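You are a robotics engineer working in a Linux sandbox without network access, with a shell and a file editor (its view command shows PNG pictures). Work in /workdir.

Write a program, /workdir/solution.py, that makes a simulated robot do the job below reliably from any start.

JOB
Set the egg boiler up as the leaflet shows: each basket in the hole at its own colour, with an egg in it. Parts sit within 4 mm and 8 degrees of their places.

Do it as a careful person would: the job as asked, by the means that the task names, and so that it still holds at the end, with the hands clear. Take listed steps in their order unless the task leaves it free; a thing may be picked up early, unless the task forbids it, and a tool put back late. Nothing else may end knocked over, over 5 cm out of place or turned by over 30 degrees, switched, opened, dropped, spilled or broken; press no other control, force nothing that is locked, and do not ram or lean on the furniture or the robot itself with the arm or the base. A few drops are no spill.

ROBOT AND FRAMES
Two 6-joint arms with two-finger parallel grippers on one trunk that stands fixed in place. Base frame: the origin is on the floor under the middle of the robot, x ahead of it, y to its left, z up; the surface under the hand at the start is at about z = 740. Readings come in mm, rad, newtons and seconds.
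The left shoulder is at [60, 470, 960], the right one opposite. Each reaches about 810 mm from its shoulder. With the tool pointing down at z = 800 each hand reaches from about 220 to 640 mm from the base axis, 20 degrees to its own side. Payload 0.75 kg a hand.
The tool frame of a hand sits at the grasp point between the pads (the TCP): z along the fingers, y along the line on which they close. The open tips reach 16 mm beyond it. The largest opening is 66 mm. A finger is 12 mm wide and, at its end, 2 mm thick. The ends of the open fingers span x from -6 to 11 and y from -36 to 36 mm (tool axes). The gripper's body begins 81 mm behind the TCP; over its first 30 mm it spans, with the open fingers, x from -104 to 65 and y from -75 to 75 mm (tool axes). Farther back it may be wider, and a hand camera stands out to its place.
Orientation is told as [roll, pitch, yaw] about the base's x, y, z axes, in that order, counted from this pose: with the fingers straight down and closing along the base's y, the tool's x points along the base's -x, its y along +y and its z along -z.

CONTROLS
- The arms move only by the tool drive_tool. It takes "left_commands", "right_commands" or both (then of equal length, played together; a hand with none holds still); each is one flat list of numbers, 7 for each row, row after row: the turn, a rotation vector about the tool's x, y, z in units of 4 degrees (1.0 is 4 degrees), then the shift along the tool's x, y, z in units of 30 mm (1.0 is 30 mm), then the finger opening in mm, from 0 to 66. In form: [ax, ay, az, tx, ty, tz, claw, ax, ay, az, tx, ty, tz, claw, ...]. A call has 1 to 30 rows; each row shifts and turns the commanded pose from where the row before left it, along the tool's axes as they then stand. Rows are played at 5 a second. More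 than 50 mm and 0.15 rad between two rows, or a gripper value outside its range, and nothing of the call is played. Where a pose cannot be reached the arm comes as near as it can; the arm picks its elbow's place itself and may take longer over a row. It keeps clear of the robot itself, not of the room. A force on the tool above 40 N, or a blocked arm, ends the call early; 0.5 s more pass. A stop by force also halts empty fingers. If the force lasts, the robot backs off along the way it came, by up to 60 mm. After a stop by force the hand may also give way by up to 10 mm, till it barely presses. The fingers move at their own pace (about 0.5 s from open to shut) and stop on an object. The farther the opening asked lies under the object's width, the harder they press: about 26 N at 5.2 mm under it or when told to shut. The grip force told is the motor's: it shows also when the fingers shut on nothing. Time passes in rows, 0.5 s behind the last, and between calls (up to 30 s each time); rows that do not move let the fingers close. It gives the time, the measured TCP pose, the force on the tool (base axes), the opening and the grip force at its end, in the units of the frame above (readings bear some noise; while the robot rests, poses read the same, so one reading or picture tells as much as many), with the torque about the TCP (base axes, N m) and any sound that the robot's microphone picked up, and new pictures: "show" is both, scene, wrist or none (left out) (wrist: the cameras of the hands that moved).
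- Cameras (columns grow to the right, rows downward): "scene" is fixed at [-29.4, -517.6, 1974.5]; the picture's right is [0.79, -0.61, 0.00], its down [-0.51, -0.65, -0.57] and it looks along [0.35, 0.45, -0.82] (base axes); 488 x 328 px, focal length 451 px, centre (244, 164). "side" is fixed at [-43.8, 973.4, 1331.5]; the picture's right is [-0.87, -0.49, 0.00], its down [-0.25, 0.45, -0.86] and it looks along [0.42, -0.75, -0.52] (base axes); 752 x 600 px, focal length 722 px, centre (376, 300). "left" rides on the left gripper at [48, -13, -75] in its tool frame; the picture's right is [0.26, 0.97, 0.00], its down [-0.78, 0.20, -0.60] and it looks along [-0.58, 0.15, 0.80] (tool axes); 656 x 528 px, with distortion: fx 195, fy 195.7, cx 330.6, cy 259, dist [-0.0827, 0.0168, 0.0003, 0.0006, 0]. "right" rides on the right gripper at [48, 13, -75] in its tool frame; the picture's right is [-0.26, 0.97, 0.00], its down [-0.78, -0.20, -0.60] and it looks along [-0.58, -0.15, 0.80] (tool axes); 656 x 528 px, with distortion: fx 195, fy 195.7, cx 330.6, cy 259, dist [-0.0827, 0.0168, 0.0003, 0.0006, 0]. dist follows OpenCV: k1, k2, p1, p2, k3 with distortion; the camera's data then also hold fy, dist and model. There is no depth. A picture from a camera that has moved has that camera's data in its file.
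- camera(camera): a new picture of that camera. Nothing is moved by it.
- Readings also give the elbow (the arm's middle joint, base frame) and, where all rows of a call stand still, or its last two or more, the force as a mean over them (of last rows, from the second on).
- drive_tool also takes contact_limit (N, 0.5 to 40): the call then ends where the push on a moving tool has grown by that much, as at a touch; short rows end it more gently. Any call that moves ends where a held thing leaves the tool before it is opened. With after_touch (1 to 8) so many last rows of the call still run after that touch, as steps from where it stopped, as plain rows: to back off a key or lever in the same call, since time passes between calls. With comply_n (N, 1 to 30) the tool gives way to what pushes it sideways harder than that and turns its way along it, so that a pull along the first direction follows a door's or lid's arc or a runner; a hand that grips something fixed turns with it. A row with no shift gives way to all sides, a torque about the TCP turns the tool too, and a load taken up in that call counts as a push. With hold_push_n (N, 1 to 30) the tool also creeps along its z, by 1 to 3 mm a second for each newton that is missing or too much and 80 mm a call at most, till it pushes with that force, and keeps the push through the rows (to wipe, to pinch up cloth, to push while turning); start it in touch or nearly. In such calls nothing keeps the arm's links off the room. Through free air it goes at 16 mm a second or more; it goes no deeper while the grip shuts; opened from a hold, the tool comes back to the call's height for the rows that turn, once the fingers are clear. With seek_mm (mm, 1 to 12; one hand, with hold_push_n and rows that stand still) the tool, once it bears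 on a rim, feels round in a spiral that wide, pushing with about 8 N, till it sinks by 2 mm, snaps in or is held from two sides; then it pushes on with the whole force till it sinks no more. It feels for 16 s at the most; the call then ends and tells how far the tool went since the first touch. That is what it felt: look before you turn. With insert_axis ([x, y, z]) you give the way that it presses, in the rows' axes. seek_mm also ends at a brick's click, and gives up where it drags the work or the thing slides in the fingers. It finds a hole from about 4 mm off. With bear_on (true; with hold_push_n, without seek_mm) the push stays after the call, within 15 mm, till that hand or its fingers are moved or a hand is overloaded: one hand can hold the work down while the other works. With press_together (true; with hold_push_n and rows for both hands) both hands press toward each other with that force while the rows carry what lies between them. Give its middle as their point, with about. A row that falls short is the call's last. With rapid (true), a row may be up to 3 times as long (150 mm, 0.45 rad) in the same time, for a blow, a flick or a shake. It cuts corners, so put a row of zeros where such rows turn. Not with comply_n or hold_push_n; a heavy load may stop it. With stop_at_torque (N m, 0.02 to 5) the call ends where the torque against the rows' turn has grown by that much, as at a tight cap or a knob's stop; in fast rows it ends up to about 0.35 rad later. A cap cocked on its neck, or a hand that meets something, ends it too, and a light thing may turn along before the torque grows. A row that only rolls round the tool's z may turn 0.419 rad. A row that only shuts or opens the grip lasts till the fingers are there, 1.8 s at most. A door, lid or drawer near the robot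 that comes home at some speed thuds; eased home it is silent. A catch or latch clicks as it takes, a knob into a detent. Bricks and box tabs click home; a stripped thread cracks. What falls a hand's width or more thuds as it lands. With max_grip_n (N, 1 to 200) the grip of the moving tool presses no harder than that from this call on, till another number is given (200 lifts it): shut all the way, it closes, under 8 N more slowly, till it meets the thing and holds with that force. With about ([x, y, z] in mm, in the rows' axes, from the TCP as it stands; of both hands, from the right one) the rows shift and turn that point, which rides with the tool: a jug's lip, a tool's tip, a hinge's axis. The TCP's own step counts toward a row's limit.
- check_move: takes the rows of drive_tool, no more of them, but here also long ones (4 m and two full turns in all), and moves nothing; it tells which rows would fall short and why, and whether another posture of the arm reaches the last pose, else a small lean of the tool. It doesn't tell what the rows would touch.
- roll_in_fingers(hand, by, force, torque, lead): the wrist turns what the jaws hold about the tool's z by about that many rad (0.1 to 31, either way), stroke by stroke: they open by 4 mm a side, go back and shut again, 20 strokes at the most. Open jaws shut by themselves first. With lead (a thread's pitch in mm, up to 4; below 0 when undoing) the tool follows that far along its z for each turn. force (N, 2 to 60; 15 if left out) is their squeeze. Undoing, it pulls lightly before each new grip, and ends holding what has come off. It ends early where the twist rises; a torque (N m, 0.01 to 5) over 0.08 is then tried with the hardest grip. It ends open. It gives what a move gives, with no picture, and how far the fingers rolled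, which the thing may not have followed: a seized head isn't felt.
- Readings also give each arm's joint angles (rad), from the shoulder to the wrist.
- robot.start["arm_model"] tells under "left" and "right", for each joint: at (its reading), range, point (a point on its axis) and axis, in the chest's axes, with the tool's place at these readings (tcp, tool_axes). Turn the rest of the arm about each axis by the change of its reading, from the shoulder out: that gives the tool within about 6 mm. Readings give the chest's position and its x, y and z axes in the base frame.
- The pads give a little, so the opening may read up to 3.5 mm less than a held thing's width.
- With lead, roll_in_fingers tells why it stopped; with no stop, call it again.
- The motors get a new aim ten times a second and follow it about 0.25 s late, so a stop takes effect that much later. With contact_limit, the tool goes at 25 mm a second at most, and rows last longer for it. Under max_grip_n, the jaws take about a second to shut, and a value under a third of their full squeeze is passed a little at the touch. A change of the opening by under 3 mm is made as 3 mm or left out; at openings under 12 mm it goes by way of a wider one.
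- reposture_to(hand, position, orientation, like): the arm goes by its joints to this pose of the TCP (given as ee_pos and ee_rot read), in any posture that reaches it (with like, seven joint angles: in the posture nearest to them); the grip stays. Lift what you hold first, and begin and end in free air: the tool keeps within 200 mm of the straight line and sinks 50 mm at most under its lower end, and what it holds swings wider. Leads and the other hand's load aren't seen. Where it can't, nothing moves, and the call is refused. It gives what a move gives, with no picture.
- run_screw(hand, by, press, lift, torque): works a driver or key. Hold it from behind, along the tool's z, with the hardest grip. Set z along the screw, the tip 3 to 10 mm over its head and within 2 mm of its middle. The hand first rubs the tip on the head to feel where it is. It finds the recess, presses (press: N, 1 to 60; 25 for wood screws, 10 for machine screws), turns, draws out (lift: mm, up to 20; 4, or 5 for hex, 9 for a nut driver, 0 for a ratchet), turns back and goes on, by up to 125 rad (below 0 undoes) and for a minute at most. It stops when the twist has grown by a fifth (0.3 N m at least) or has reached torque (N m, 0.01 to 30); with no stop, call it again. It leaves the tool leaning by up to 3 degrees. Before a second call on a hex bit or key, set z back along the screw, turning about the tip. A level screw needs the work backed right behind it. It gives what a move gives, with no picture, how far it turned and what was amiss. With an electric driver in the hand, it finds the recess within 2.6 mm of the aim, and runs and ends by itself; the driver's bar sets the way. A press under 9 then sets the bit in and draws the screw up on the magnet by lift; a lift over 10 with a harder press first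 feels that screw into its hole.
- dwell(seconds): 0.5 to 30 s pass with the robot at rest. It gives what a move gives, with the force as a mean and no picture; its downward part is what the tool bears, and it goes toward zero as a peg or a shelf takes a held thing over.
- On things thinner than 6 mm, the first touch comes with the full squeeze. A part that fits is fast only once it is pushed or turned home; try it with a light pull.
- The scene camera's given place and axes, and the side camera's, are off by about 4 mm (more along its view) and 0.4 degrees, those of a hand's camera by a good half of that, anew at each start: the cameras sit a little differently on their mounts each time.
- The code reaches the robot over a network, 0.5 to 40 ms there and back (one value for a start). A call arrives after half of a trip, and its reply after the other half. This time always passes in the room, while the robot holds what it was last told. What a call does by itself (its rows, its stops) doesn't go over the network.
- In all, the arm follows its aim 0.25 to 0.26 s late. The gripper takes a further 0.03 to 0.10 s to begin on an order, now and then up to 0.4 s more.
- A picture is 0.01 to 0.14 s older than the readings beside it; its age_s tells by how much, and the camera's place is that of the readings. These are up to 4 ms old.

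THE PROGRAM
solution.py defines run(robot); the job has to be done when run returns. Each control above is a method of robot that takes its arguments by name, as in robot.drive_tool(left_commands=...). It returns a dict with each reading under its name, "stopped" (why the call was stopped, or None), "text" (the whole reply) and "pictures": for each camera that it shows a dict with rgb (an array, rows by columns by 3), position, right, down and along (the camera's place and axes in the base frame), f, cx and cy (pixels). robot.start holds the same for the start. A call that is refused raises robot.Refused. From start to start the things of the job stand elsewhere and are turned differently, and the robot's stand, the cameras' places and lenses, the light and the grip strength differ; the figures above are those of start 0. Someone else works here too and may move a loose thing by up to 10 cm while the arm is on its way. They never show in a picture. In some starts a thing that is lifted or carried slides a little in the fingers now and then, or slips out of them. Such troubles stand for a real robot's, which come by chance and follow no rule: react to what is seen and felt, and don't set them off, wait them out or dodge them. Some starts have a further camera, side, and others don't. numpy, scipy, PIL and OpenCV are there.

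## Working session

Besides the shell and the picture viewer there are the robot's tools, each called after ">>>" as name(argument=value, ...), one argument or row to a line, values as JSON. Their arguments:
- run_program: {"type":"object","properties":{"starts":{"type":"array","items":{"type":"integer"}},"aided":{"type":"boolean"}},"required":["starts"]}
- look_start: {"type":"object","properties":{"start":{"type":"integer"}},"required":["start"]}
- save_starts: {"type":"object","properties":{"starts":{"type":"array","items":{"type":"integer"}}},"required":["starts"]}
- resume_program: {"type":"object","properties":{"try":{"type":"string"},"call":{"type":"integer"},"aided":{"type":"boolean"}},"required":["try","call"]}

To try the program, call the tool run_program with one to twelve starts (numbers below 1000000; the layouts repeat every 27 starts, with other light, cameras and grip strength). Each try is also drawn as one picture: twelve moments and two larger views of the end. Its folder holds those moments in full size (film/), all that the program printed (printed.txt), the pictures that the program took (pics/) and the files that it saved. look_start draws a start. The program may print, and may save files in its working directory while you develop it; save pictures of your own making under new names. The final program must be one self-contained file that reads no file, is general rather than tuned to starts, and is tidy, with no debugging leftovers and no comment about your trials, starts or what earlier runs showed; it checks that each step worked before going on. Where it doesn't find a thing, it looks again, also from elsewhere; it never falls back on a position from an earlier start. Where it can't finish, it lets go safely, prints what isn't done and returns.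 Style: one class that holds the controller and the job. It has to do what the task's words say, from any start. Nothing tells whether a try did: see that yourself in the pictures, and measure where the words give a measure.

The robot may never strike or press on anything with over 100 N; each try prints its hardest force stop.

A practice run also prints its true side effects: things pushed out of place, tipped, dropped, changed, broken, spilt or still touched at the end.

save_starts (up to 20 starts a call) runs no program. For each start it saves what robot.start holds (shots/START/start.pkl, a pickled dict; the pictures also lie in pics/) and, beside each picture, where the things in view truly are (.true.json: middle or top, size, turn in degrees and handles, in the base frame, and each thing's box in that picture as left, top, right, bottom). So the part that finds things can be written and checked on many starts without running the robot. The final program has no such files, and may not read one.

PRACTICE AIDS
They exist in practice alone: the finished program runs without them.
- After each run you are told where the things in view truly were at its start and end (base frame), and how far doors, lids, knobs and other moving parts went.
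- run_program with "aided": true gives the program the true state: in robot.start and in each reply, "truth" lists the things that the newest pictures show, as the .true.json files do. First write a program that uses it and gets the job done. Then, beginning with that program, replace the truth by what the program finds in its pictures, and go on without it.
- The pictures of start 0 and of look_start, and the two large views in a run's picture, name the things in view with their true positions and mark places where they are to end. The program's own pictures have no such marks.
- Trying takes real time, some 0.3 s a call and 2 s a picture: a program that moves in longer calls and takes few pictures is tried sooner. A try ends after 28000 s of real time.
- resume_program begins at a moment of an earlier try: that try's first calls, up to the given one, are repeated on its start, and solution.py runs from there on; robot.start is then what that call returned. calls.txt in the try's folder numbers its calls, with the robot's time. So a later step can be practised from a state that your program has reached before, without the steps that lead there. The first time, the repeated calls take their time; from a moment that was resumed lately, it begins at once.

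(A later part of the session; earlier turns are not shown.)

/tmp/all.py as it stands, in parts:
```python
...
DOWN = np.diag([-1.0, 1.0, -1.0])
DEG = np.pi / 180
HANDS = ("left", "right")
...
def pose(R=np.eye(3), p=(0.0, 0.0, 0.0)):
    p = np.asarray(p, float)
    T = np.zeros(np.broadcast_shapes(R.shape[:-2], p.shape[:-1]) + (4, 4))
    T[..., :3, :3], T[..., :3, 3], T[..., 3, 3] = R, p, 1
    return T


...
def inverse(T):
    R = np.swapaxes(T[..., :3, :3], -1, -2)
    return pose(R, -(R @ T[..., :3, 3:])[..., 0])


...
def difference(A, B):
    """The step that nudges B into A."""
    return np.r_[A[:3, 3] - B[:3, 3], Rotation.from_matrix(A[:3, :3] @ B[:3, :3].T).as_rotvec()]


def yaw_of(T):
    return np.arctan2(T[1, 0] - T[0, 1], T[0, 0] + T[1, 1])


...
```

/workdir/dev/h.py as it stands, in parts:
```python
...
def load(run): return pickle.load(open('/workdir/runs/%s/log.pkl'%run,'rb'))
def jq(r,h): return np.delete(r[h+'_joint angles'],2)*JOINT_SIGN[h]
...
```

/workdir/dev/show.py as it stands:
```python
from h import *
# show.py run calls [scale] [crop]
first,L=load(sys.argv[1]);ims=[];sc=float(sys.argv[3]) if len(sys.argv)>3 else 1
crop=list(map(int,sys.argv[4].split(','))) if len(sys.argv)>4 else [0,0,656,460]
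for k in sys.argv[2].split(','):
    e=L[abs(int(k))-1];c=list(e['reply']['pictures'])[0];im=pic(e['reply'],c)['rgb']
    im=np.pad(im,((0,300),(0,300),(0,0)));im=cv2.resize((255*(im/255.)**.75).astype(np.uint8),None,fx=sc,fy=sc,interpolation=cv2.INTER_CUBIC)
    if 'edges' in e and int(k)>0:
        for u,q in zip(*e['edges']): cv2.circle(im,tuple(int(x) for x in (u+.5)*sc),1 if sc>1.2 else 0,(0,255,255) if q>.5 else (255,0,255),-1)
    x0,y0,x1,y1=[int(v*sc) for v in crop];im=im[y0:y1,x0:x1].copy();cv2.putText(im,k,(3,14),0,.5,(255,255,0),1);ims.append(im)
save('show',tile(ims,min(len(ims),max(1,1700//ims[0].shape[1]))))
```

```bash
cd /workdir && cut -c1-230 runs/009_start45/notes.txt | sed -n 1,400p | grep -v guess | sed -n 20,190p
```

```text
[19 51] found egg 4 [ 472.  -127.1  767.2] -170.38 100.16 93.27 0.82
[19 51] found egg 5 [668.6 -50.6 739.5] -5.88 0.01 59.78 0.81
[19 51] found egg 6 [618.3 118.1 739.5] 6.27 0.01 53.63 0.80
[19 51] found flat [548.4 -25.3 739.9] 91.35 0.17 704.67 0.75
[19 51] found white [322.7 332.4 740.2] -61.16 0.22 160.73 0.78
[19 51] found leaflet [818.9 287.7 741. ] -92.97 0.77 521.94 0.79
[19 51] route pan boiler left 0.61 3 [353.9   0.9   5.7]
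[22 88] look left boil:51/0.79 pan:165/0.71 rack:164/0.85 gree:7/0.84 egg5:8/0.85
[23 89] hop l z825 err [0.3 0.3 0.9] [-0.1  0.1 -0.6] trim [-0.1  2.4 -1.7]
[24 89] look left boil:51/0.78 pan:142/0.68 rack:136/0.85 egg5:7/0.85
[25 91] hop l z821 err [-0.8  0.6  0.5] [ 0.3 -0.2  0. ] trim [-0.4  2.1 -2.7]
[26 92] hop l z815 err [ 0.1 -0.9 -0.4] [-0.3 -0.1  0.2] trim [ 0.4  1.4 -2.9]
[27 93] hop l z809 err [-0.1  0.3 -0.1] [ 0.   0.2 -0.2] trim [ 0.3  2.2 -2.5]
[28 94] hop l z803 err [-0.6  0.2  1.5] [ 0.1 -0.   0. ] trim [ 0.3  1.9 -2.4]
[29 95] hop l z802 err [-0.7  0.2 -1.5] [0.1 0.2 0. ] trim [ 0.9  1.7 -3.8]
[30 95] look left boil:38/0.75 pan:98/0.67 rack:90/0.85 egg5:6/0.84
[30 95] bottom -1.51 -1.48 [ 0.9  1.7 -3.8] [0.8, 1.2, 1.4]
[31 96] width 2.70 33.70 [-1.2  0.7 -1.5  0.3  0.3 -0.9]
[32 96] look left pan:71/0.64 rack:115/0.85 gree:51/0.80
[33 98] hop l z746 err [-0.5 -0.  -3.9] [-0.3  0.1  0.1] trim [ 0.1  0.6 -4.3]
[34 99] hop l z752 err [-2.7 -0.8 -5.8] [-0.2  0.6 -0. ] trim [ 0.3  0.3 -0.6]
[35 100] hop l z764 err [-2.  -0.8 -3.6] [-0.2  0.6 -0.1] trim [1.9 0.8 4.2]
[36 102] hop l z788 err [-0.1  1.6 -1.7] [0.1 0.1 0.1] trim [2.7 1.2 6.2]
[37 102] look left pan:73/0.66 rack:175/0.86 gree:49/0.83
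[37 102] in hand [ 2.7 -5.1  1.8  4.3  1.9 -1.2]
[37 102] place 1.29 boiler [ 0.  0. 20.]
[39 106] look left boil:64/0.83 pan:72/0.64 red:4/0.51 whit:77/0.67
[40 108] hop l z807 err [ 1.1 -1.1  3.2] [-0.5 -0.4  0.4] trim [ 1.8 -1.2  2.7]
[41 108] look left boil:61/0.81 pan:72/0.66 whit:81/0.65
[42 110] hop l z784 err [-0.7 -0.  -0.1] [ 0.2  0.1 -0.3] trim [ 1.  -0.1  0. ]
[43 110] look left boil:51/0.79 pan:72/0.62 whit:76/0.68
[44 111] hop l z778 err [-1.2  0.8 -1. ] [ 0.1  0.  -0.1] trim [ 1.5 -0.2 -0. ]
[45 112] hop l z771 err [-1.1  0.8 -0.9] [0.2 0.5 0.1] trim [ 2.6 -1.   1. ]
[46 114] hop l z764 err [-0.3 -1.1  0.3] [-0.2 -0.   0.4] trim [ 3.1 -1.3  1.2]
[47 115] hop l z759 err [-0.  -0.2  4.5] [-0.1 -0.1 -0. ] trim [3.3 0.1 0.9]
[48 116] hop l z758 err [ 0.8 -0.5  6.7] [-0.2 -0.4  0.1] trim [ 3.4  0.3 -3.5]
[49 116] look left boil:41/0.75 pan:72/0.62 whit:63/0.67
[49 116] bottom 3.97 10.07 [ 3.4  0.3 -3.5] [-12.4, 4.4, 22.3]
[51 117] look left boil:37/0.74 pan:81/0.61 flat:25/0.77 whit:59/0.66
[52 118] hop l z822 err [ 3.4 -1.   3.8] [-0.1 -0.6 -0.1] trim [ 3.3 -0.8  5.1]
[53 119] hop l z828 err [ 0.2 -0.6  1.5] [-0.1 -0.  -0.5] trim [ 0.1 -0.   1.3]
[54 121] hop l z840 err [-1.3 -0.3 -0.9] [-0.2  0.1  0.2] trim [-0.1  0.6 -0.3]
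[55 122] hop l z864 err [0.4 0.1 0.1] [0.1 0.1 0.3] trim [1.  0.8 0.5]
[56 122] look left boil:70/0.82 pan:125/0.63 flat:35/0.78 whit:83/0.67
[56 122] released pan [548.2 298.2 759.8] 2.15
[56 122] route rack pan left 0.31 12 [389.4   1.2   2. ]
[58 128] look left rack:252/0.83
[59 130] hop l z844 err [-2.   1.4 -0.6] [ 0.1 -0.1  0.1] trim [-0.2  1.7 -0.4]
[60 130] look left rack:241/0.83
[61 132] hop l z837 err [-0.2  0.4 -0.1] [0.1 0.  0.3] trim [1.7 0.4 0.2]
[62 133] hop l z831 err [-0.2  0.2  1.1] [ 0.1  0.  -0.1] trim [ 1.9 -0.1  0.4]
[63 134] hop l z826 err [0.6 0.2 0.3] [-0.1 -0.   0.1] trim [ 2.  -0.2 -0.6]
[64 135] hop l z820 err [-0.4 -0.6  0.1] [ 0.  -0.3 -0.2] trim [ 1.3 -0.4 -1. ]
[65 135] look left rack:221/0.83
[65 135] bottom 0.46 0.14 [ 1.3 -0.4 -1. ] [1.3, -0.2, 2.1]
[66 136] width 11.40 32.80 [-0.8 -0.5  0.5 -0.8 -0.3  0.1]
[67 136] look left rack:199/0.82
[68 138] hop l z746 err [-0.1 -0.7 -2. ] [-0.2  0.1  0.1] trim [ 1.9  0.5 -0.7]
[69 139] hop l z752 err [-0.5  0.7  0.5] [0.1 0.1 0. ] trim [1.7 0.8 1.2]
[70 140] hop l z764 err [ 0.8 -0.  -0.3] [ 0.  -0.2  0. ] trim [1.9 0.3 0.6]
[71 142] hop l z788 err [-1.3  0.2 -0.9] [0.1 0.2 0.1] trim [1.3 0.3 0.9]
[72 142] look left rack:199/0.84
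[72 142] in hand [-1.6  0.9 -0.4 -0.7 -0.4  0. ]
[72 142] place 0.16 pan [0. 0. 4.]
[74 146] look left boil:74/0.79 rack:198/0.69 red:77/0.73 gree:14/0.81 whit:54/0.73
[75 148] hop l z830 err [ 0.8 -1.4  0.6] [ 0.1 -0.1 -0.3] trim [ 2.9 -0.6 -1.2]
[76 148] look left boil:125/0.81 rack:198/0.68 red:71/0.72 gree:11/0.80 whit:58/0.73
[77 150] hop l z809 err [ 0.5 -1.4  0.3] [ 0.  -0.   0.1] trim [ 1.9  0.6 -1.7]
[78 150] look left boil:110/0.83 pan:59/0.75 rack:198/0.68 red:64/0.72 gree:3/0.84 whit:64/0.72
[79 152] hop l z788 err [-0.8  0.8 -0.2] [-0.1 -0.  -0. ] trim [ 1.3  1.8 -1.8]
[80 152] look left boil:89/0.84 pan:52/0.75 rack:198/0.67 red:51/0.69 whit:68/0.71
[81 154] hop l z782 err [-1.3  0.6 -1.3] [0.2 0.6 0.2] trim [ 2.   0.9 -1.5]
[82 155] hop l z775 err [ 0.4 -1.  -1.3] [-0.3 -0.3 -0.2] trim [ 2.4  0.6 -0.4]
[83 156] hop l z768 err [0.9 0.6 1.9] [ 0.1 -0.2  0.3] trim [2.3 1.1 0.9]
[84 157] hop l z764 err [0.5 0.2 2.8] [ 0.1 -0.  -0.2] trim [ 1.7  0.6 -0.8]
[85 158] hop l z762 err [ 2.5 -0.4  3.4] [-0.1 -0.6  0. ] trim [ 1.3  0.5 -3.6]
[86 159] hop l z762 err [ 2.1 -0.8  2.9] [-0.2 -0.5  0.1] trim [-0.2  0.6 -6.8]
[87 159] look left boil:71/0.85 pan:39/0.75 rack:198/0.67 red:27/0.70 whit:74/0.70
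[87 159] bottom 0.25 7.11 [-0.2  0.6 -6.8] [-3.1, 0.4, 10.0]
[89 160] look left boil:66/0.84 pan:45/0.78 rack:209/0.68 red:25/0.68 whit:66/0.70
[90 162] hop l z844 err [-0.1  0.3  1.6] [ 0.2  0.2 -0.1] trim [1.7 0.7 3.1]
[91 162] hop l z850 err [ 1.5 -1.1  1.3] [-0.3 -0.3  0. ] trim [1.9 0.4 1.4]
[92 164] hop l z862 err [-0.5  1.6  0.1] [ 0.1 -0.1  0.1] trim [0.4 1.3 0.1]
[93 165] hop l z886 err [-0.5 -1.1 -0.5] [ 0.1  0.  -0.2] trim [ 0.7 -0.3  0.1]
[94 165] look left boil:97/0.84 pan:65/0.75 rack:246/0.64 red:64/0.70 whit:65/0.71
[94 165] released rack [547.1 299.5 764.5] 0.04
[94 165] route red rack left 0.46 12 [293.2   0.4  14.2]
[96 168] look left boil:113/0.69 red:67/0.82 gree:4/0.84 purp:82/0.82 egg3:39/0.85 egg6:44/0.80 flat:57/0.78
[97 170] hop l z852 err [-0.5 -0.2  1.4] [-0.1  0.  -0.3] trim [ 0.9  0.3 -0.4]
[98 170] look left boil:118/0.71 red:71/0.80 purp:79/0.80 egg3:42/0.84 egg6:31/0.72 flat:47/0.79
[99 172] hop l z847 err [-0.1 -0.2 -0.2] [ 0.   0.1 -0.1] trim [ 1.3  0.5 -1.7]
[100 173] hop l z841 err [-0.2 -0.1 -0.2] [-0.1  0.  -0.1] trim [ 1.4  0.7 -1.6]
[101 174] hop l z835 err [ 0.3  0.6 -0.7] [ 0.3  0.1 -0.1] trim [ 1.5  0.8 -1.3]
[102 175] hop l z828 err [ 0.2 -0.2  0.1] [-0.3 -0.3  0.2] trim [ 1.2  0.2 -0.7]
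[103 175] look left boil:115/0.72 pan:3/0.60 red:66/0.82 purp:61/0.78 egg3:44/0.84 egg6:22/0.62 flat:26/0.80
[103 175] bottom 0.29 0.15 [ 1.2  0.2 -0.7] [-0.6, 0.3, 2.0]
[104 177] width 10.90 33.30 [-0.1  0.3  0.3 -0.2 -0.2  0.4]
[105 177] look left boil:52/0.76 pan:18/0.63 red:57/0.84 purp:61/0.79 egg3:43/0.84 egg6:22/0.63 flat:26/0.81
[106 178] hop l z746 err [ 0.   0.5 -1.1] [0.2 0.1 0.1] trim [ 1.3  0.7 -0.7]
[107 179] hop l z752 err [ 0.6 -0.1  0.4] [-0.1 -0.2  0.1] trim [1.1 0.5 0.4]
[108 181] hop l z764 err [0.4 0.  0. ] [ 0.1 -0.   0.1] trim [ 0.8  0.2 -0. ]
[109 182] hop l z788 err [-1.  -0.6  0.9] [-0.1  0.2  0.1] trim [ 0.4  0.2 -0.1]
[110 182] look left boil:62/0.72 pan:15/0.58 red:57/0.80 purp:81/0.81 egg3:38/0.85 egg6:42/0.81 flat:62/0.78
[110 182] in hand [-1.5  1.1  0.7 -0.7 -0.9 -0.6]
[110 182] place 0.29 rack [ 63. -34.   0.]
[112 187] refit rack 0.40 0.64 [-0.9 -5.8 -0.3  0.5 -0.1 -0.6]
[112 187] look left boil:145/0.61 pan:69/0.64 rack:234/0.64 red:57/0.82 gree:45/0.82 whit:69/0.61
[113 189] hop l z814 err [0.5 3.8 1.8] [ 0.4  0.  -0.1] trim [ 1.6  2.3 -2.6]
[114 189] look left boil:117/0.62 pan:59/0.72 rack:226/0.66 red:57/0.85 gree:47/0.82 whit:74/0.67
[115 191] hop l z788 err [-0.6 -0.2 -3.9] [0.  0.2 0. ] trim [ 0.9 -0.7 -3.5]
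[116 191] look left boil:60/0.81 pan:43/0.77 rack:214/0.68 red:57/0.83 gree:48/0.80 whit:74/0.66
[117 192] hop l z778 err [ 0.8 -0.1  2.1] [-0.2 -0.2  0.1] trim [ 1.  -0.4  0.4]
[118 193] hop l z774 err [-1.7  1.9 -1.9] [0.3 0.2 0. ] trim [ 0.5 -0.8 -1.7]
[119 195] hop l z767 err [-0.2 -0.5  1.2] [-0.   0.3  0.1] trim [ 1.7 -2.   0.4]
[120 196] hop l z762 err [ 1.6 -1.4  2.3] [-0.3 -0.4 -0.1] trim [ 1.4 -1.5 -0.8]
[121 196] hop l z762 err [ 1.4 -0.8  2.6] [-0.1 -0.3  0.1] trim [ 0.5 -0.7 -3.2]
[122 197] hop l z762 err [ 2.3 -1.   2.4] [-0.2 -0.6  0. ] trim [-0.4 -0.2 -5.9]
[123 198] hop l z762 err [ 1.7 -1.4  1.6] [-0.1 -0.6  0. ] trim [-1.7  0.4 -8.4]
[124 198] look left boil:53/0.82 pan:35/0.77 rack:198/0.70 red:48/0.84 gree:43/0.78 whit:64/0.63
[124 198] bottom -0.45 7.37 [-1.7  0.4 -8.4] [8.1, -0.5, 13.0]
[126 200] look left boil:51/0.83 pan:39/0.79 rack:188/0.70 red:58/0.83 gree:35/0.80 whit:61/0.56
[127 201] hop l z852 err [ 0.8 -1.7  2.7] [-0.1  0.  -0. ] trim [ 1.4 -0.1  3.1]
[128 202] hop l z858 err [1.1 0.7 0.2] [-0.1 -0.3  0.1] trim [0.8 1.5 0.3]
[129 203] hop l z870 err [-0.2 -2.4  1.3] [ 0.2 -0.   0. ] trim [-0.3  0.7  0.2]
[130 205] hop l z894 err [0.2 0.2 3.4] [-0.2 -0.3 -0. ] trim [-0.   2.3 -0.9]
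[131 205] refit boiler 0.46 0.78 [-2.4 -4.8 -0.1 -0.   0.  -1.3]
[131 205] look left boil:86/0.79 pan:64/0.77 rack:210/0.68 red:64/0.71 gree:44/0.81 whit:76/0.68
[131 205] released red [585.6 350.1 763.4] 0.73
[131 205] route yellow rack left 0.82 12 [361.6   0.6 154.2]
[133 211] refit boiler 0.30 0.85 [ 3.   5.5  0.1 -0.1 -0.1  0.5]
[133 211] look left boil:43/0.85 yell:66/0.84 blue:49/0.81 purp:87/0.82 egg1:19/0.85 egg2:6/0.80 egg3:30/0.85 egg4:11/0.81 egg6:33/0.78 flat:97/0.79
[134 213] hop l z852 err [ 0.  -0.6  1.7] [ 0.1 -0.  -0. ] trim [ 2.  -0.6 -1.2]
[135 213] look left boil:27/0.82 yell:71/0.84 blue:52/0.82 purp:92/0.81 egg1:17/0.85 egg2:3/0.83 egg3:33/0.83 egg4:13/0.77 egg6:37/0.75 flat:94/0.78
[136 214] hop l z848 err [-0.1 -0.2 -0.3] [-0.1 -0.  -0.1] trim [ 1.9 -0.  -2.8]
[137 216] hop l z842 err [ 0.4 -1.   1.1] [-0.3 -0.1  0. ] trim [ 2.   0.2 -2.4]
[138 217] hop l z837 err [0.  0.8 0.4] [-0.1 -0.2  0. ] trim [ 1.6  1.1 -3.5]
[139 218] hop l z831 err [ 0.1  0.7 -1.8] [ 0.5  0.1 -0. ] trim [ 1.5  0.3 -3.7]
[140 219] hop l z828 err [-0.8  0.9 -1.4] [0.3 0.3 0. ] trim [ 1.4 -0.3 -1.9]
[141 219] look left yell:68/0.82 blue:55/0.82 purp:81/0.78 egg1:15/0.83 egg3:41/0.82 egg4:13/0.78 egg6:23/0.65 flat:84/0.79
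[141 219] bottom -1.45 -1.41 [ 1.4 -0.3 -1.9] [-3.7, 4.9, 1.1]
[142 221] width 11.10 32.80 [-1.   0.4 -1.5 -0.2 -0.8 -0.5]
[143 221] look left yell:58/0.84 purp:80/0.77 egg1:17/0.84 egg3:42/0.81 egg4:7/0.82 egg6:21/0.64 flat:87/0.80
[144 222] hop l z746 err [ 1.5 -0.4 -0.2] [0.  0.  0.1] trim [ 2.2 -0.1  1. ]
[145 223] hop l z752 err [-0.7 -0.1  1. ] [-0.1  0.1 -0. ] trim [0.5 0.4 1. ]
[146 225] hop l z764 err [-0.7 -0.2 -0.7] [-0.   0.1 -0. ] trim [ 1.   0.3 -0.1]
[147 226] hop l z788 err [ 0.3  2.8 -2.8] [ 0.5 -0.1  0.3] trim [1.3 0.5 0.4]
[148 226] look left boil:45/0.85 yell:58/0.84 purp:87/0.84 egg1:13/0.86 egg2:5/0.84 egg3:30/0.84 egg4:4/0.80 egg6:33/0.77 flat:96/0.79
[148 226] in hand [-0.7  0.9 -4.1 -0.7 -1.  -1. ]
[148 226] place 0.46 rack [ -0. -34.   0.]
[150 232] poor rack 137.95 0.30
[150 232] poor purple 14.44 0.11
[150 232] poor egg 3 9.96 0.10
[150 232] poor egg 6 9.98 0.14
[150 232] refit white 0.38 0.72 [-1.4 -9.8  0.   0.1 -0.1  1.4]
[150 232] look left boil:160/0.60 pan:75/0.69 rack:137/0.31 yell:58/0.80 gree:21/0.55 egg3:9/0.12 egg6:9/0.15 whit:55/0.72
[151 236] hop l z846 err [-1.2  0.8 -4. ] [-1.4 -4.7  0.2] trim [ 0.   0.2 -3.7]
[152 236] found rack [544.  283.5 765. ] 84.68 0.40 164.82 0.63
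[152 236] refit green 0.52 0.81 [-0.4 -9.2 -0.   0.  -0.  -0. ]
[152 236] look left boil:153/0.63 pan:73/0.62 rack:163/0.63 yell:58/0.80 gree:18/0.79 whit:57/0.71
[153 239] hop l z815 err [-1.1 -1.7  1.1] [-1.  -1.9 -0.1] trim [ 0.4 -0.1  0.3]
[154 239] look left boil:123/0.55 pan:69/0.61 rack:157/0.68 yell:58/0.84 gree:4/0.77 egg3:4/0.12 whit:57/0.70
[155 241] hop l z789 err [1.4 1.1 1.8] [0.2 0.  0.2] trim [ 1.5  0.7 -0.7]
[156 241] refit boiler 0.48 0.71 [ 0.7 -3.9 -3.   8.3 -1.6  0.4]
[156 241] refit pan 0.41 0.66 [-0.3 -8.3  4.  -7.7  0.9 -0.7]
[156 241] found rack [543.7 283.6 765.3] 84.58 0.21 186.53 0.65
[156 241] look left boil:65/0.67 pan:64/0.74 rack:187/0.66 red:6/0.13 yell:58/0.84 whit:61/0.71
[157 244] hop l z784 err [-0.7  2.2 -5.3] [-0.1  0.3  0.2] trim [ 0.1 -0.3 -2.4]
[158 245] hop l z772 err [ 0.6 -0.6  5.3] [ 0.1 -0.2 -0. ] trim [ 0.  -2.4  2.8]
[159 246] hop l z772 err [ 0.1  3.4 -2.3] [-0.1  0.2  0.4] trim [ 0.  -1.7 -2.3]
[160 247] hop l z763 err [1.2 3.2 4.9] [ 0.6 -0.3 -0.3] trim [-0.4 -5.   0. ]
[161 248] hop l z763 err [3.3 3.9 2.7] [ 0.1 -0.6  0.3] trim [-0.8 -7.  -4.7]
```

```bash
cd /workdir/dev && export OMP_NUM_THREADS=1 OPENBLAS_NUM_THREADS=1 && python3 show.py 009_start45 112,131,150,152 1.28 && python3 - <<'E'
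from h import *
f,L=load('009_start45')
for k in (94,111,112,113,114,130,131,133,149,150,151,152):
    e=L[k-1];r=e['reply'];print(k,e['call'],r['clock'],jq(r,'left'),e['goal']['left'],[p.get('age_s') for p in r['pictures'].values()])
for k in (94,112,131,133,150,156):
    print(k,[(t['name'],t['centre'],t['yaw']) for t in L[k-1]['reply']['truth'] if t['name'] in('egg boiler','water pan','basket rack')])
    print('  ',[(n,L[k-1]['belief'][n][:3,3],round(yaw_of(L[k-1]['belief'][n])/DEG,1)) for n in('boiler','pan','rack')])
E
cat truth.py d1.py
```

```text
def true_poses(tr):
    out={};nb=0;ne=0
    for t in tr:
        k={'egg boiler':'boiler','water pan':'pan','basket rack':'rack','egg basket':'basket','brown egg':'egg','egg flat':'flat','leaflet':'leaflet'}.get(t['name'])
        if not k or t['centre'][1]<-560 or t['centre'][1]>800: continue
        T=standing(*t['centre'][:2],t['yaw']*DEG,t['foot_top_z'][0])
        if k=='basket': k=list(SEATS)[nb];nb+=1;T=T@pose(p=[0,-5,0])
        if k=='egg': ne+=1;k='egg %d'%ne
        out[k]=T
    return out
from h import *
def truth_of(k):
    trs=[json.load(open(f))['things'] for f in glob.glob('/workdir/shots/%d/pics/*.true.json'%k)];seen={}
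    for t in trs:
        for x in t: seen[(x['name'],*x['centre'])]=x
    return list(seen.values())
NM={'boiler':'egg boiler','pan':'water pan','rack':'basket rack','basket':'egg basket','egg':'brown egg','flat':'egg flat','leaflet':'leaflet'}
def err(job,t,tr):
    if not any(x['name']==NM[t.kind] for x in tr): return 0,0
    c=spot(t.pose,(0,5*(t.kind=='basket'),28*(t.kind=='egg')));x=min([x for x in tr if x['name']==NM[t.kind]],key=lambda x:np.linalg.norm(x['centre'][:2]-c[:2]))
    per=180 if t.kind in('pan','rack','flat') else 360
    a=abs((yaw_of(t.pose)/DEG-x['yaw']+per/2)%per-per/2) if t.kind!='egg' else abs(tilt_of(t.pose)/DEG-x['tilt'])
    return np.linalg.norm(x['centre'][:2]-c[:2]),a
class Job(EggBoilerJob):
    def note(s,*a):
        if V or a[0] in ('poor',): super().note(*a)
if __name__=='__main__':
  V=len(sys.argv)>2
  for k in eval(sys.argv[1]):
    job=Job(Record(start=pickle.load(open('/workdir/shots/%d/start.pkl'%k,'rb'))));tr=truth_of(k);out=[];ims=[]
    for c in ('scene','side','left','right'):
        t0=time.time();v=job.absorb(c,job.robot.start['pictures'][c],list(job.things.values()))
        bad=['%s(%d,%d)'%(t.name,*e) for t in job.known() if (e:=err(job,t,tr))[0]>(25 if c=='scene' else 16) or e[1]>10]
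        out.append('%s %.0fs n%d %s'%(c,time.time()-t0,len(job.known()),' '.join(bad)));ims.append(cv2.resize(draw(v,2),(840,640)))
    print(k,' | '.join(out),'MISSING',[t.name for t in job.things.values() if t.lost],flush=True)
    if V: save('d1',tile(ims,2))Traceback (most recent call last):
  File "<stdin>", line 4, in <module>
KeyError: 'clock'
```

View /workdir/v/show.png

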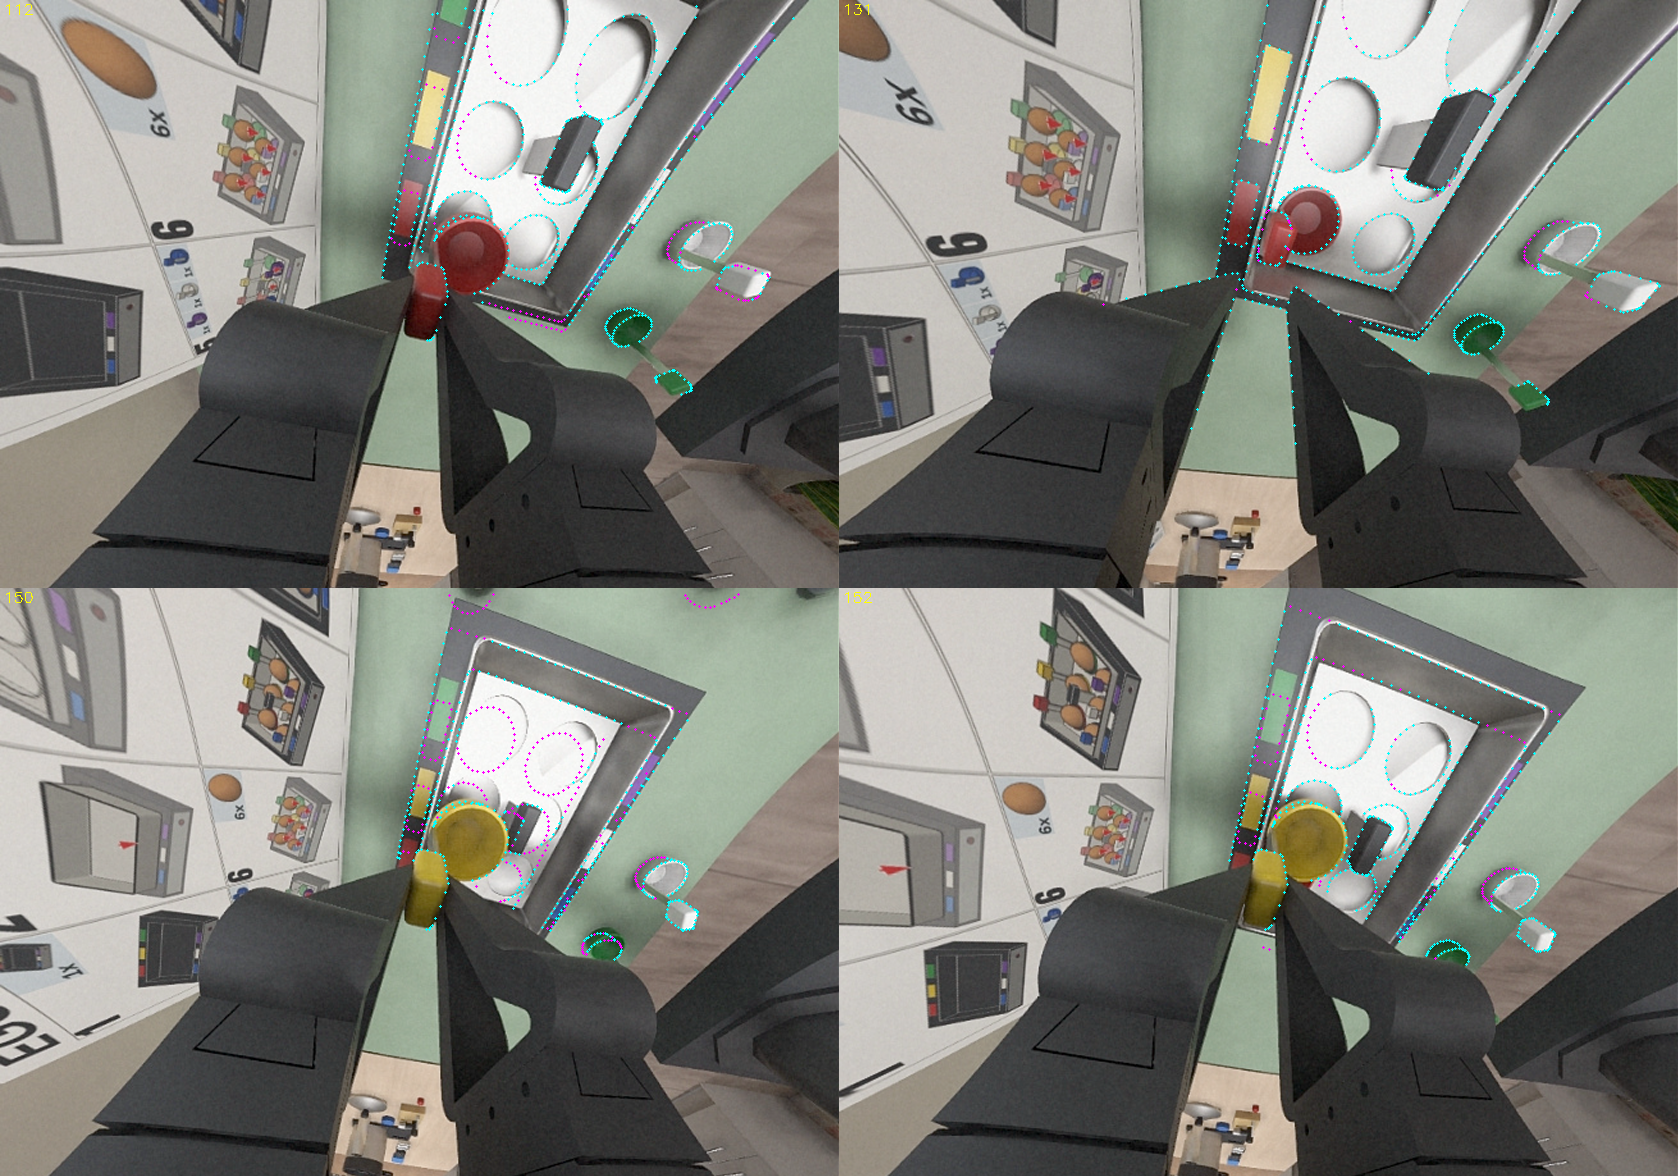

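```bash
cd /workdir/dev && export OMP_NUM_THREADS=1 OPENBLAS_NUM_THREADS=1 && cat util.py | head -40; python3 - <<'E'
from h import *
for run in ('009_start45','009_start21','009_start30','009_start14'):
    f,L=load(run)
    def rt(r,h): return pose(Rotation.from_euler("xyz", r[h + "_ee_rot"]).as_matrix() @ DOWN,r[h+'_ee_pos'])
    def cp(p): return pose(Rotation.from_matrix(np.column_stack([p["right"], p["down"], p["along"]])).as_matrix(), p["position"])
    M={h:inverse(rt(f,h))@cp(f['pictures'][h]) for h in HANDS}
    last=f;n=0;out=[]
    for k,e in enumerate(L):
        if 'reply' not in e: continue
        if e['call']!='camera': last=e['reply'];continue
        h=e['args']['camera']
        if h in HANDS:
            d=difference(cp(e['reply']['pictures'][h])@inverse(M[h]),rt(last,h));n+=1
            if np.abs(d[:3]).max()>0.7: out.append((k+1,np.round(d[:3],1).tolist()))
    print(run,n,len(out),out[:25])
print(L[111]['reply'].keys(), [e for e in L if e['call']=='camera'][5]['reply']['text'])
E
```

```text
import numpy as np, cv2, json
def load(path):
    c=json.load(open(path.replace('.png','.json'))); c['rgb']=cv2.imread(path)[:,:,::-1].copy(); return c
def camT(c):
    T=np.eye(4); T[:3,:3]=np.array([c['right'],c['down'],c['along']]).T; T[:3,3]=c['position']; return T
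def proj(c,P,T=None):
    if T is None: T=camT(c)
    q=(np.asarray(P,float)-T[:3,3])@T[:3,:3]
    x=q[...,0]/q[...,2]; y=q[...,1]/q[...,2]
    if 'dist' in c:
        k1,k2,p1,p2,k3=c['dist']; r2=x*x+y*y; s=1+k1*r2+k2*r2*r2
        x,y=x*s+2*p1*x*y+p2*(r2+2*x*x),y*s+p1*(r2+2*y*y)+2*p2*x*y
    return np.stack([c['f']*x+c['cx'],c.get('fy',c['f'])*y+c['cy']],-1)
import pickle
def loadlog(path):
    L=pickle.load(open(path+'/log.pkl','rb'))
    return L
def pic(d,c):
    p=dict(d['pictures'][c]); p['rgb']=cv2.imdecode(p['rgb'],1); return p
def tile(ims,n):
    ims=list(ims)
    while len(ims)%n: ims.append(ims[0]*0)
    return np.vstack([np.hstack(ims[i:i+n]) for i in range(0,len(ims),n)])
def save(name,rgb): cv2.imwrite('/workdir/v/'+name+'.png',np.ascontiguousarray(rgb[:,:,::-1]) if rgb.ndim==3 else rgb)
def plane(c,T,u0,u1,v0,v1,f,sc=6,gamma=1,grid=10,Tc=None):
    U,V=np.meshgrid(np.arange(u0,u1,np.sign(u1-u0)/sc),np.arange(v0,v1,np.sign(v1-v0)/sc))
    P=np.stack(np.broadcast_arrays(*f(U,V)),-1)@T[:3,:3].T+T[:3,3]
    uv=(proj(c,P,Tc)-c.get('half',0)).astype(np.float32)
    im=cv2.remap(c['rgb'],uv[...,0],uv[...,1],cv2.INTER_CUBIC)
    im=(255*(im/255.)**gamma).astype(np.uint8)
    if grid:
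        o=im.copy()
        for u in np.arange(np.ceil(min(u0,u1)/grid)*grid,max(u0,u1),grid):
            x=int(abs(u-u0)*sc);cv2.line(o,(x,0),(x,9999),(255,255,0),1);cv2.putText(im,'%d'%u,(x+1,10),0,.35,(255,0,0),1)
        for v in np.arange(np.ceil(min(v0,v1)/grid)*grid,max(v0,v1),grid):
            y=int(abs(v-v0)*sc);cv2.line(o,(0,y),(9999,y),(255,255,0),1);cv2.putText(im,'%d'%v,(1,y-1),0,.35,(255,0,0),1)
        im=cv2.addWeighted(im,.7,o,.3,0)
    return im
009_start45 61 0 []
009_start21 477 2 [(149, [-0.2, -0.7, 0.0]), (1303, [-0.7, 0.0, 0.2])]
009_start30 610 0 []
009_start14 203 2 [(78, [0.7, 0.3, -0.1]), (476, [0.7, 0.1, -0.0])]
dict_keys(['stopped', 'text', 'clock', 'left_ee_pos', 'left_ee_rot', 'left_ft_force', 'left_torque', 'left_gripper_width', 'left_grasp_force', 'left_joint angles', 'left_elbow', 'right_ee_pos', 'right_ee_rot', 'right_ft_force', 'right_torque', 'right_gripper_width', 'right_grasp_force', 'right_joint angles', 'right_elbow', "left joints allow a turn about the tool's z of", 'chest position', 'chest axes', 'truth', 'pictures']) taken
```

```bash
cd /workdir/dev && export OMP_NUM_THREADS=1 OPENBLAS_NUM_THREADS=1 && python3 - <<'E'
from h import *
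f,L=load('009_start45')
for k in (93,111,113,115,130,132,149,151,153):
    e=L[k-1];r=e['reply'];print(k,e['call'],r['clock'],jq(r,'left'),(jq(r,'left')-e['goal']['left'])*1000)
for k in (56,94,96,112,114,116,131,133,150,156):
    print(k,[(t['name'],t['centre'],t['yaw']) for t in L[k-1]['reply']['truth'] if t['name'] in('egg boiler','water pan','basket rack')],[p.get('age_s') for p in L[k-1]['reply']['pictures'].values()])
    print('  ',[(n,L[k-1]['belief'][n][:3,3],round(yaw_of(L[k-1]['belief'][n])/DEG,1)) for n in('boiler','pan','rack') if n in L[k-1]['belief']])
print(L[110]['reply']['text'])
print(np.reshape(L[110]['args']['left_commands'],(-1,7)))
E
```

```text
93 drive_tool 165.2 [-0.28  0.65  1.15 -0.12  1.39 -1.72] [-2.58  0.75  0.46  1.   -0.28 -0.  ]
111 drive_tool 186.9 [-0.15  0.93  0.49 -0.12  1.77 -1.59] [ -4.2  -17.02  21.69  -3.47  -7.86  -4.39]
113 drive_tool 188.9 [-0.16  0.94  0.55 -0.1   1.72 -1.59] [  3.39   2.72 -11.22   5.99   9.82   5.52]
115 drive_tool 190.7 [-0.16  0.93  0.67 -0.11  1.61 -1.6 ] [-0.32  2.75  7.98 -0.38 -8.02 -0.91]
130 drive_tool 205.0 [-0.16  0.97  0.51 -0.1   1.74 -1.6 ] [ 1.15 -6.2   0.73 -2.02  0.47  1.3 ]
132 drive_tool 211.1 [-1.    0.8   0.89 -0.11  1.52  0.26] [-2.   -7.83 10.2  -2.4  -0.4   4.18]
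149 drive_tool 232.1 [-0.26  0.9   0.43 -0.11  1.78 -1.69] [ -0.97   5.11 -25.1    1.39  15.87   1.18]
151 drive_tool 235.7 [-0.27  0.93  0.48 -0.1   1.73 -1.7 ] [-0.51  6.48  1.02  2.6   1.29 -2.84]
153 drive_tool 238.9 [-0.28  0.95  0.53 -0.11  1.7  -1.74] [  0.07 -24.19  43.    -6.78 -25.42   1.84]
56 [('egg boiler', [543.0, 299.0, 774.0], -95.0), ('water pan', [545.0, 299.0, 795.0], -95.0), ('basket rack', [373.0, 647.0, 786.0], 86.0)] [0.031]
   [('boiler', array([544.33, 298.22, 740.24]), np.float64(-95.1)), ('pan', array([548.16, 298.18, 759.84]), np.float64(84.2)), ('rack', array([373.17, 645.48, 739.79]), np.float64(86.5))]
94 [('egg boiler', [543.0, 299.0, 774.0], -95.0), ('water pan', [545.0, 299.0, 795.0], -95.0), ('basket rack', [546.0, 301.0, 810.0], 85.0)] [0.02]
   [('boiler', array([544.57, 298.37, 740.05]), np.float64(-95.1)), ('pan', array([546.93, 297.99, 760.26]), np.float64(84.9)), ('rack', array([547.1 , 299.53, 764.46]), np.float64(85.2))]
96 [('egg boiler', [543.0, 299.0, 774.0], -95.0), ('water pan', [545.0, 299.0, 795.0], -95.0), ('basket rack', [546.0, 301.0, 810.0], 85.0)] [0.044]
   [('boiler', array([544.68, 298.19, 740.01]), np.float64(-95.2)), ('pan', array([546.99, 297.88, 760.23]), np.float64(84.9)), ('rack', array([547.17, 299.39, 764.35]), np.float64(85.2))]
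112 [('egg boiler', [543.0, 299.0, 774.0], -95.0), ('water pan', [545.0, 299.0, 795.0], -95.0), ('basket rack', [546.0, 301.0, 810.0], 85.0)] [0.042]
   [('boiler', array([544.48, 298.19, 739.94]), np.float64(-95.4)), ('pan', array([546.72, 298.66, 760.2 ]), np.float64(84.5)), ('rack', array([546.08, 294.42, 764.07]), np.float64(84.4))]
114 [('egg boiler', [543.0, 299.0, 774.0], -95.0), ('water pan', [545.0, 299.0, 795.0], -95.0), ('basket rack', [546.0, 301.0, 810.0], 85.0)] [0.03]
   [('boiler', array([544.4 , 298.19, 739.95]), np.float64(-95.4)), ('pan', array([546.89, 299.63, 760.26]), np.float64(84.2)), ('rack', array([546.1 , 295.5 , 764.02]), np.float64(84.6))]
116 [('egg boiler', [543.0, 299.0, 774.0], -95.0), ('water pan', [545.0, 299.0, 795.0], -95.0), ('basket rack', [546.0, 301.0, 810.0], 85.0)] [0.026]
   [('boiler', array([545.4 , 297.12, 739.92]), np.float64(-95.4)), ('pan', array([546.71, 299.84, 760.18]), np.float64(84.6)), ('rack', array([547.52, 297.91, 764.22]), np.float64(85.1))]
131 [('egg boiler', [543.0, 299.0, 774.0], -95.0), ('water pan', [545.0, 299.0, 795.0], -95.0), ('basket rack', [544.0, 297.0, 810.0], 85.0)] [0.027]
   [('boiler', array([543.67, 293.2 , 739.71]), np.float64(-96.1)), ('pan', array([544.34, 292.39, 760.35]), np.float64(82.6)), ('rack', array([544.98, 291.1 , 764.14]), np.float64(84.1))]
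133 [('egg boiler', [543.0, 299.0, 774.0], -95.0), ('water pan', [545.0, 299.0, 795.0], -95.0), ('basket rack', [544.0, 297.0, 810.0], 85.0)] [0.042]
   [('boiler', array([546.54, 298.45, 739.8 ]), np.float64(-95.6)), ('pan', array([547.11, 297.79, 760.43]), np.float64(83.1)), ('rack', array([547.78, 296.48, 764.26]), np.float64(84.6))]
150 [('egg boiler', [543.0, 299.0, 774.0], -95.0), ('water pan', [545.0, 299.0, 795.0], -95.0), ('basket rack', [544.0, 297.0, 810.0], 85.0)] [0.022]
   [('boiler', array([544.  , 298.52, 739.94]), np.float64(-95.4)), ('pan', array([546.23, 302.34, 760.49]), np.float64(84.3)), ('rack', array([553.29, 292.36, 763.98]), np.float64(83.7))]
156 [('egg boiler', [543.0, 299.0, 774.0], -95.0), ('water pan', [545.0, 299.0, 795.0], -95.0), ('basket rack', [544.0, 297.0, 810.0], 85.0)] [0.031]
   [('boiler', array([544.8 , 295.35, 737.05]), np.float64(-94.9)), ('pan', array([545.83, 286.72, 761.87]), np.float64(84.0)), ('rack', array([543.58, 283.56, 765.09]), np.float64(84.6))]
clock: 186.9
left_ee_pos: [612.3, 361.7, 940.9]
left_ee_rot: [0.049, 0.113, 1.422]
left_ft_force: [-9.8, 1.2, -2.4]
left_torque: [0.04, -0.14, 0.02]
left_gripper_width: 10.8
left_grasp_force: 32.9
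left_joint angles: [0.154, 0.925, 0.0, 0.49, 0.117, 1.773, 1.593]
left_elbow: [331.8, 427.9, 1093.1]
right_ee_pos: [333.6, -469.4, 1163.3]
right_ee_rot: [0.0, -0.345, 0.004]
right_ft_force: [2.9, 0.4, 1.7]
right_torque: [0.02, -0.03, 0.03]
right_gripper_width: 66.0
right_grasp_force: 0.0
right_joint angles: [0.002, -0.456, 0.0, 1.702, 0.0, 1.55, -0.002]
right_elbow: [-19.1, -470.0, 1256.1]
left joints allow a turn about the tool's z of: [4.538, -1.396]
chest position: [-0.1, -0.1, 959.9]
chest axes: [[1.0, 0.0, 0.0], [0.0, 1.0, 0.0], [0.0, 0.0, 1.0]]
[[-0.15 -0.04 -0.03 -0.12  0.26 -0.2   0.  ]
 [-0.01  0.01  0.05 -0.08  0.38 -0.58  0.  ]
 [-0.02  0.02  0.07 -0.14  0.61 -0.83  0.  ]
 [-0.02  0.01  0.07 -0.16  0.67 -0.78  0.  ]
 [ 0.14  0.07  0.02 -0.19  0.42 -0.77  0.  ]
 [-0.23 -0.   -0.44 -0.6  -0.9   0.08  0.  ]
 [ 0.1   0.1  -0.4  -0.65 -0.81 -0.2   0.  ]
 [ 0.1   0.09 -0.39 -0.71 -0.76 -0.17  0.  ]
 [ 0.1   0.09 -0.38 -0.77 -0.71 -0.14  0.  ]
 [ 0.11  0.08 -0.37 -0.82 -0.66 -0.12  0.  ]
 [ 0.11  0.07 -0.37 -0.86 -0.61 -0.09  0.  ]
 [ 0.11  0.06 -0.36 -0.9  -0.55 -0.07  0.  ]
 [ 0.11  0.06 -0.35 -0.94 -0.49 -0.05  0.  ]
 [ 0.05  0.02 -0.09 -0.38 -0.69  0.16  0.  ]
 [ 0.01 -0.01  0.04  0.03 -0.74  0.37  0.  ]
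 [ 0.01 -0.01  0.06 -0.04 -0.62  0.45  0.  ]
 [ 0.   -0.01  0.04 -0.03 -0.34  0.35  0.  ]
 [ 0.   -0.01  0.02 -0.02 -0.15  0.18  0.  ]]
```

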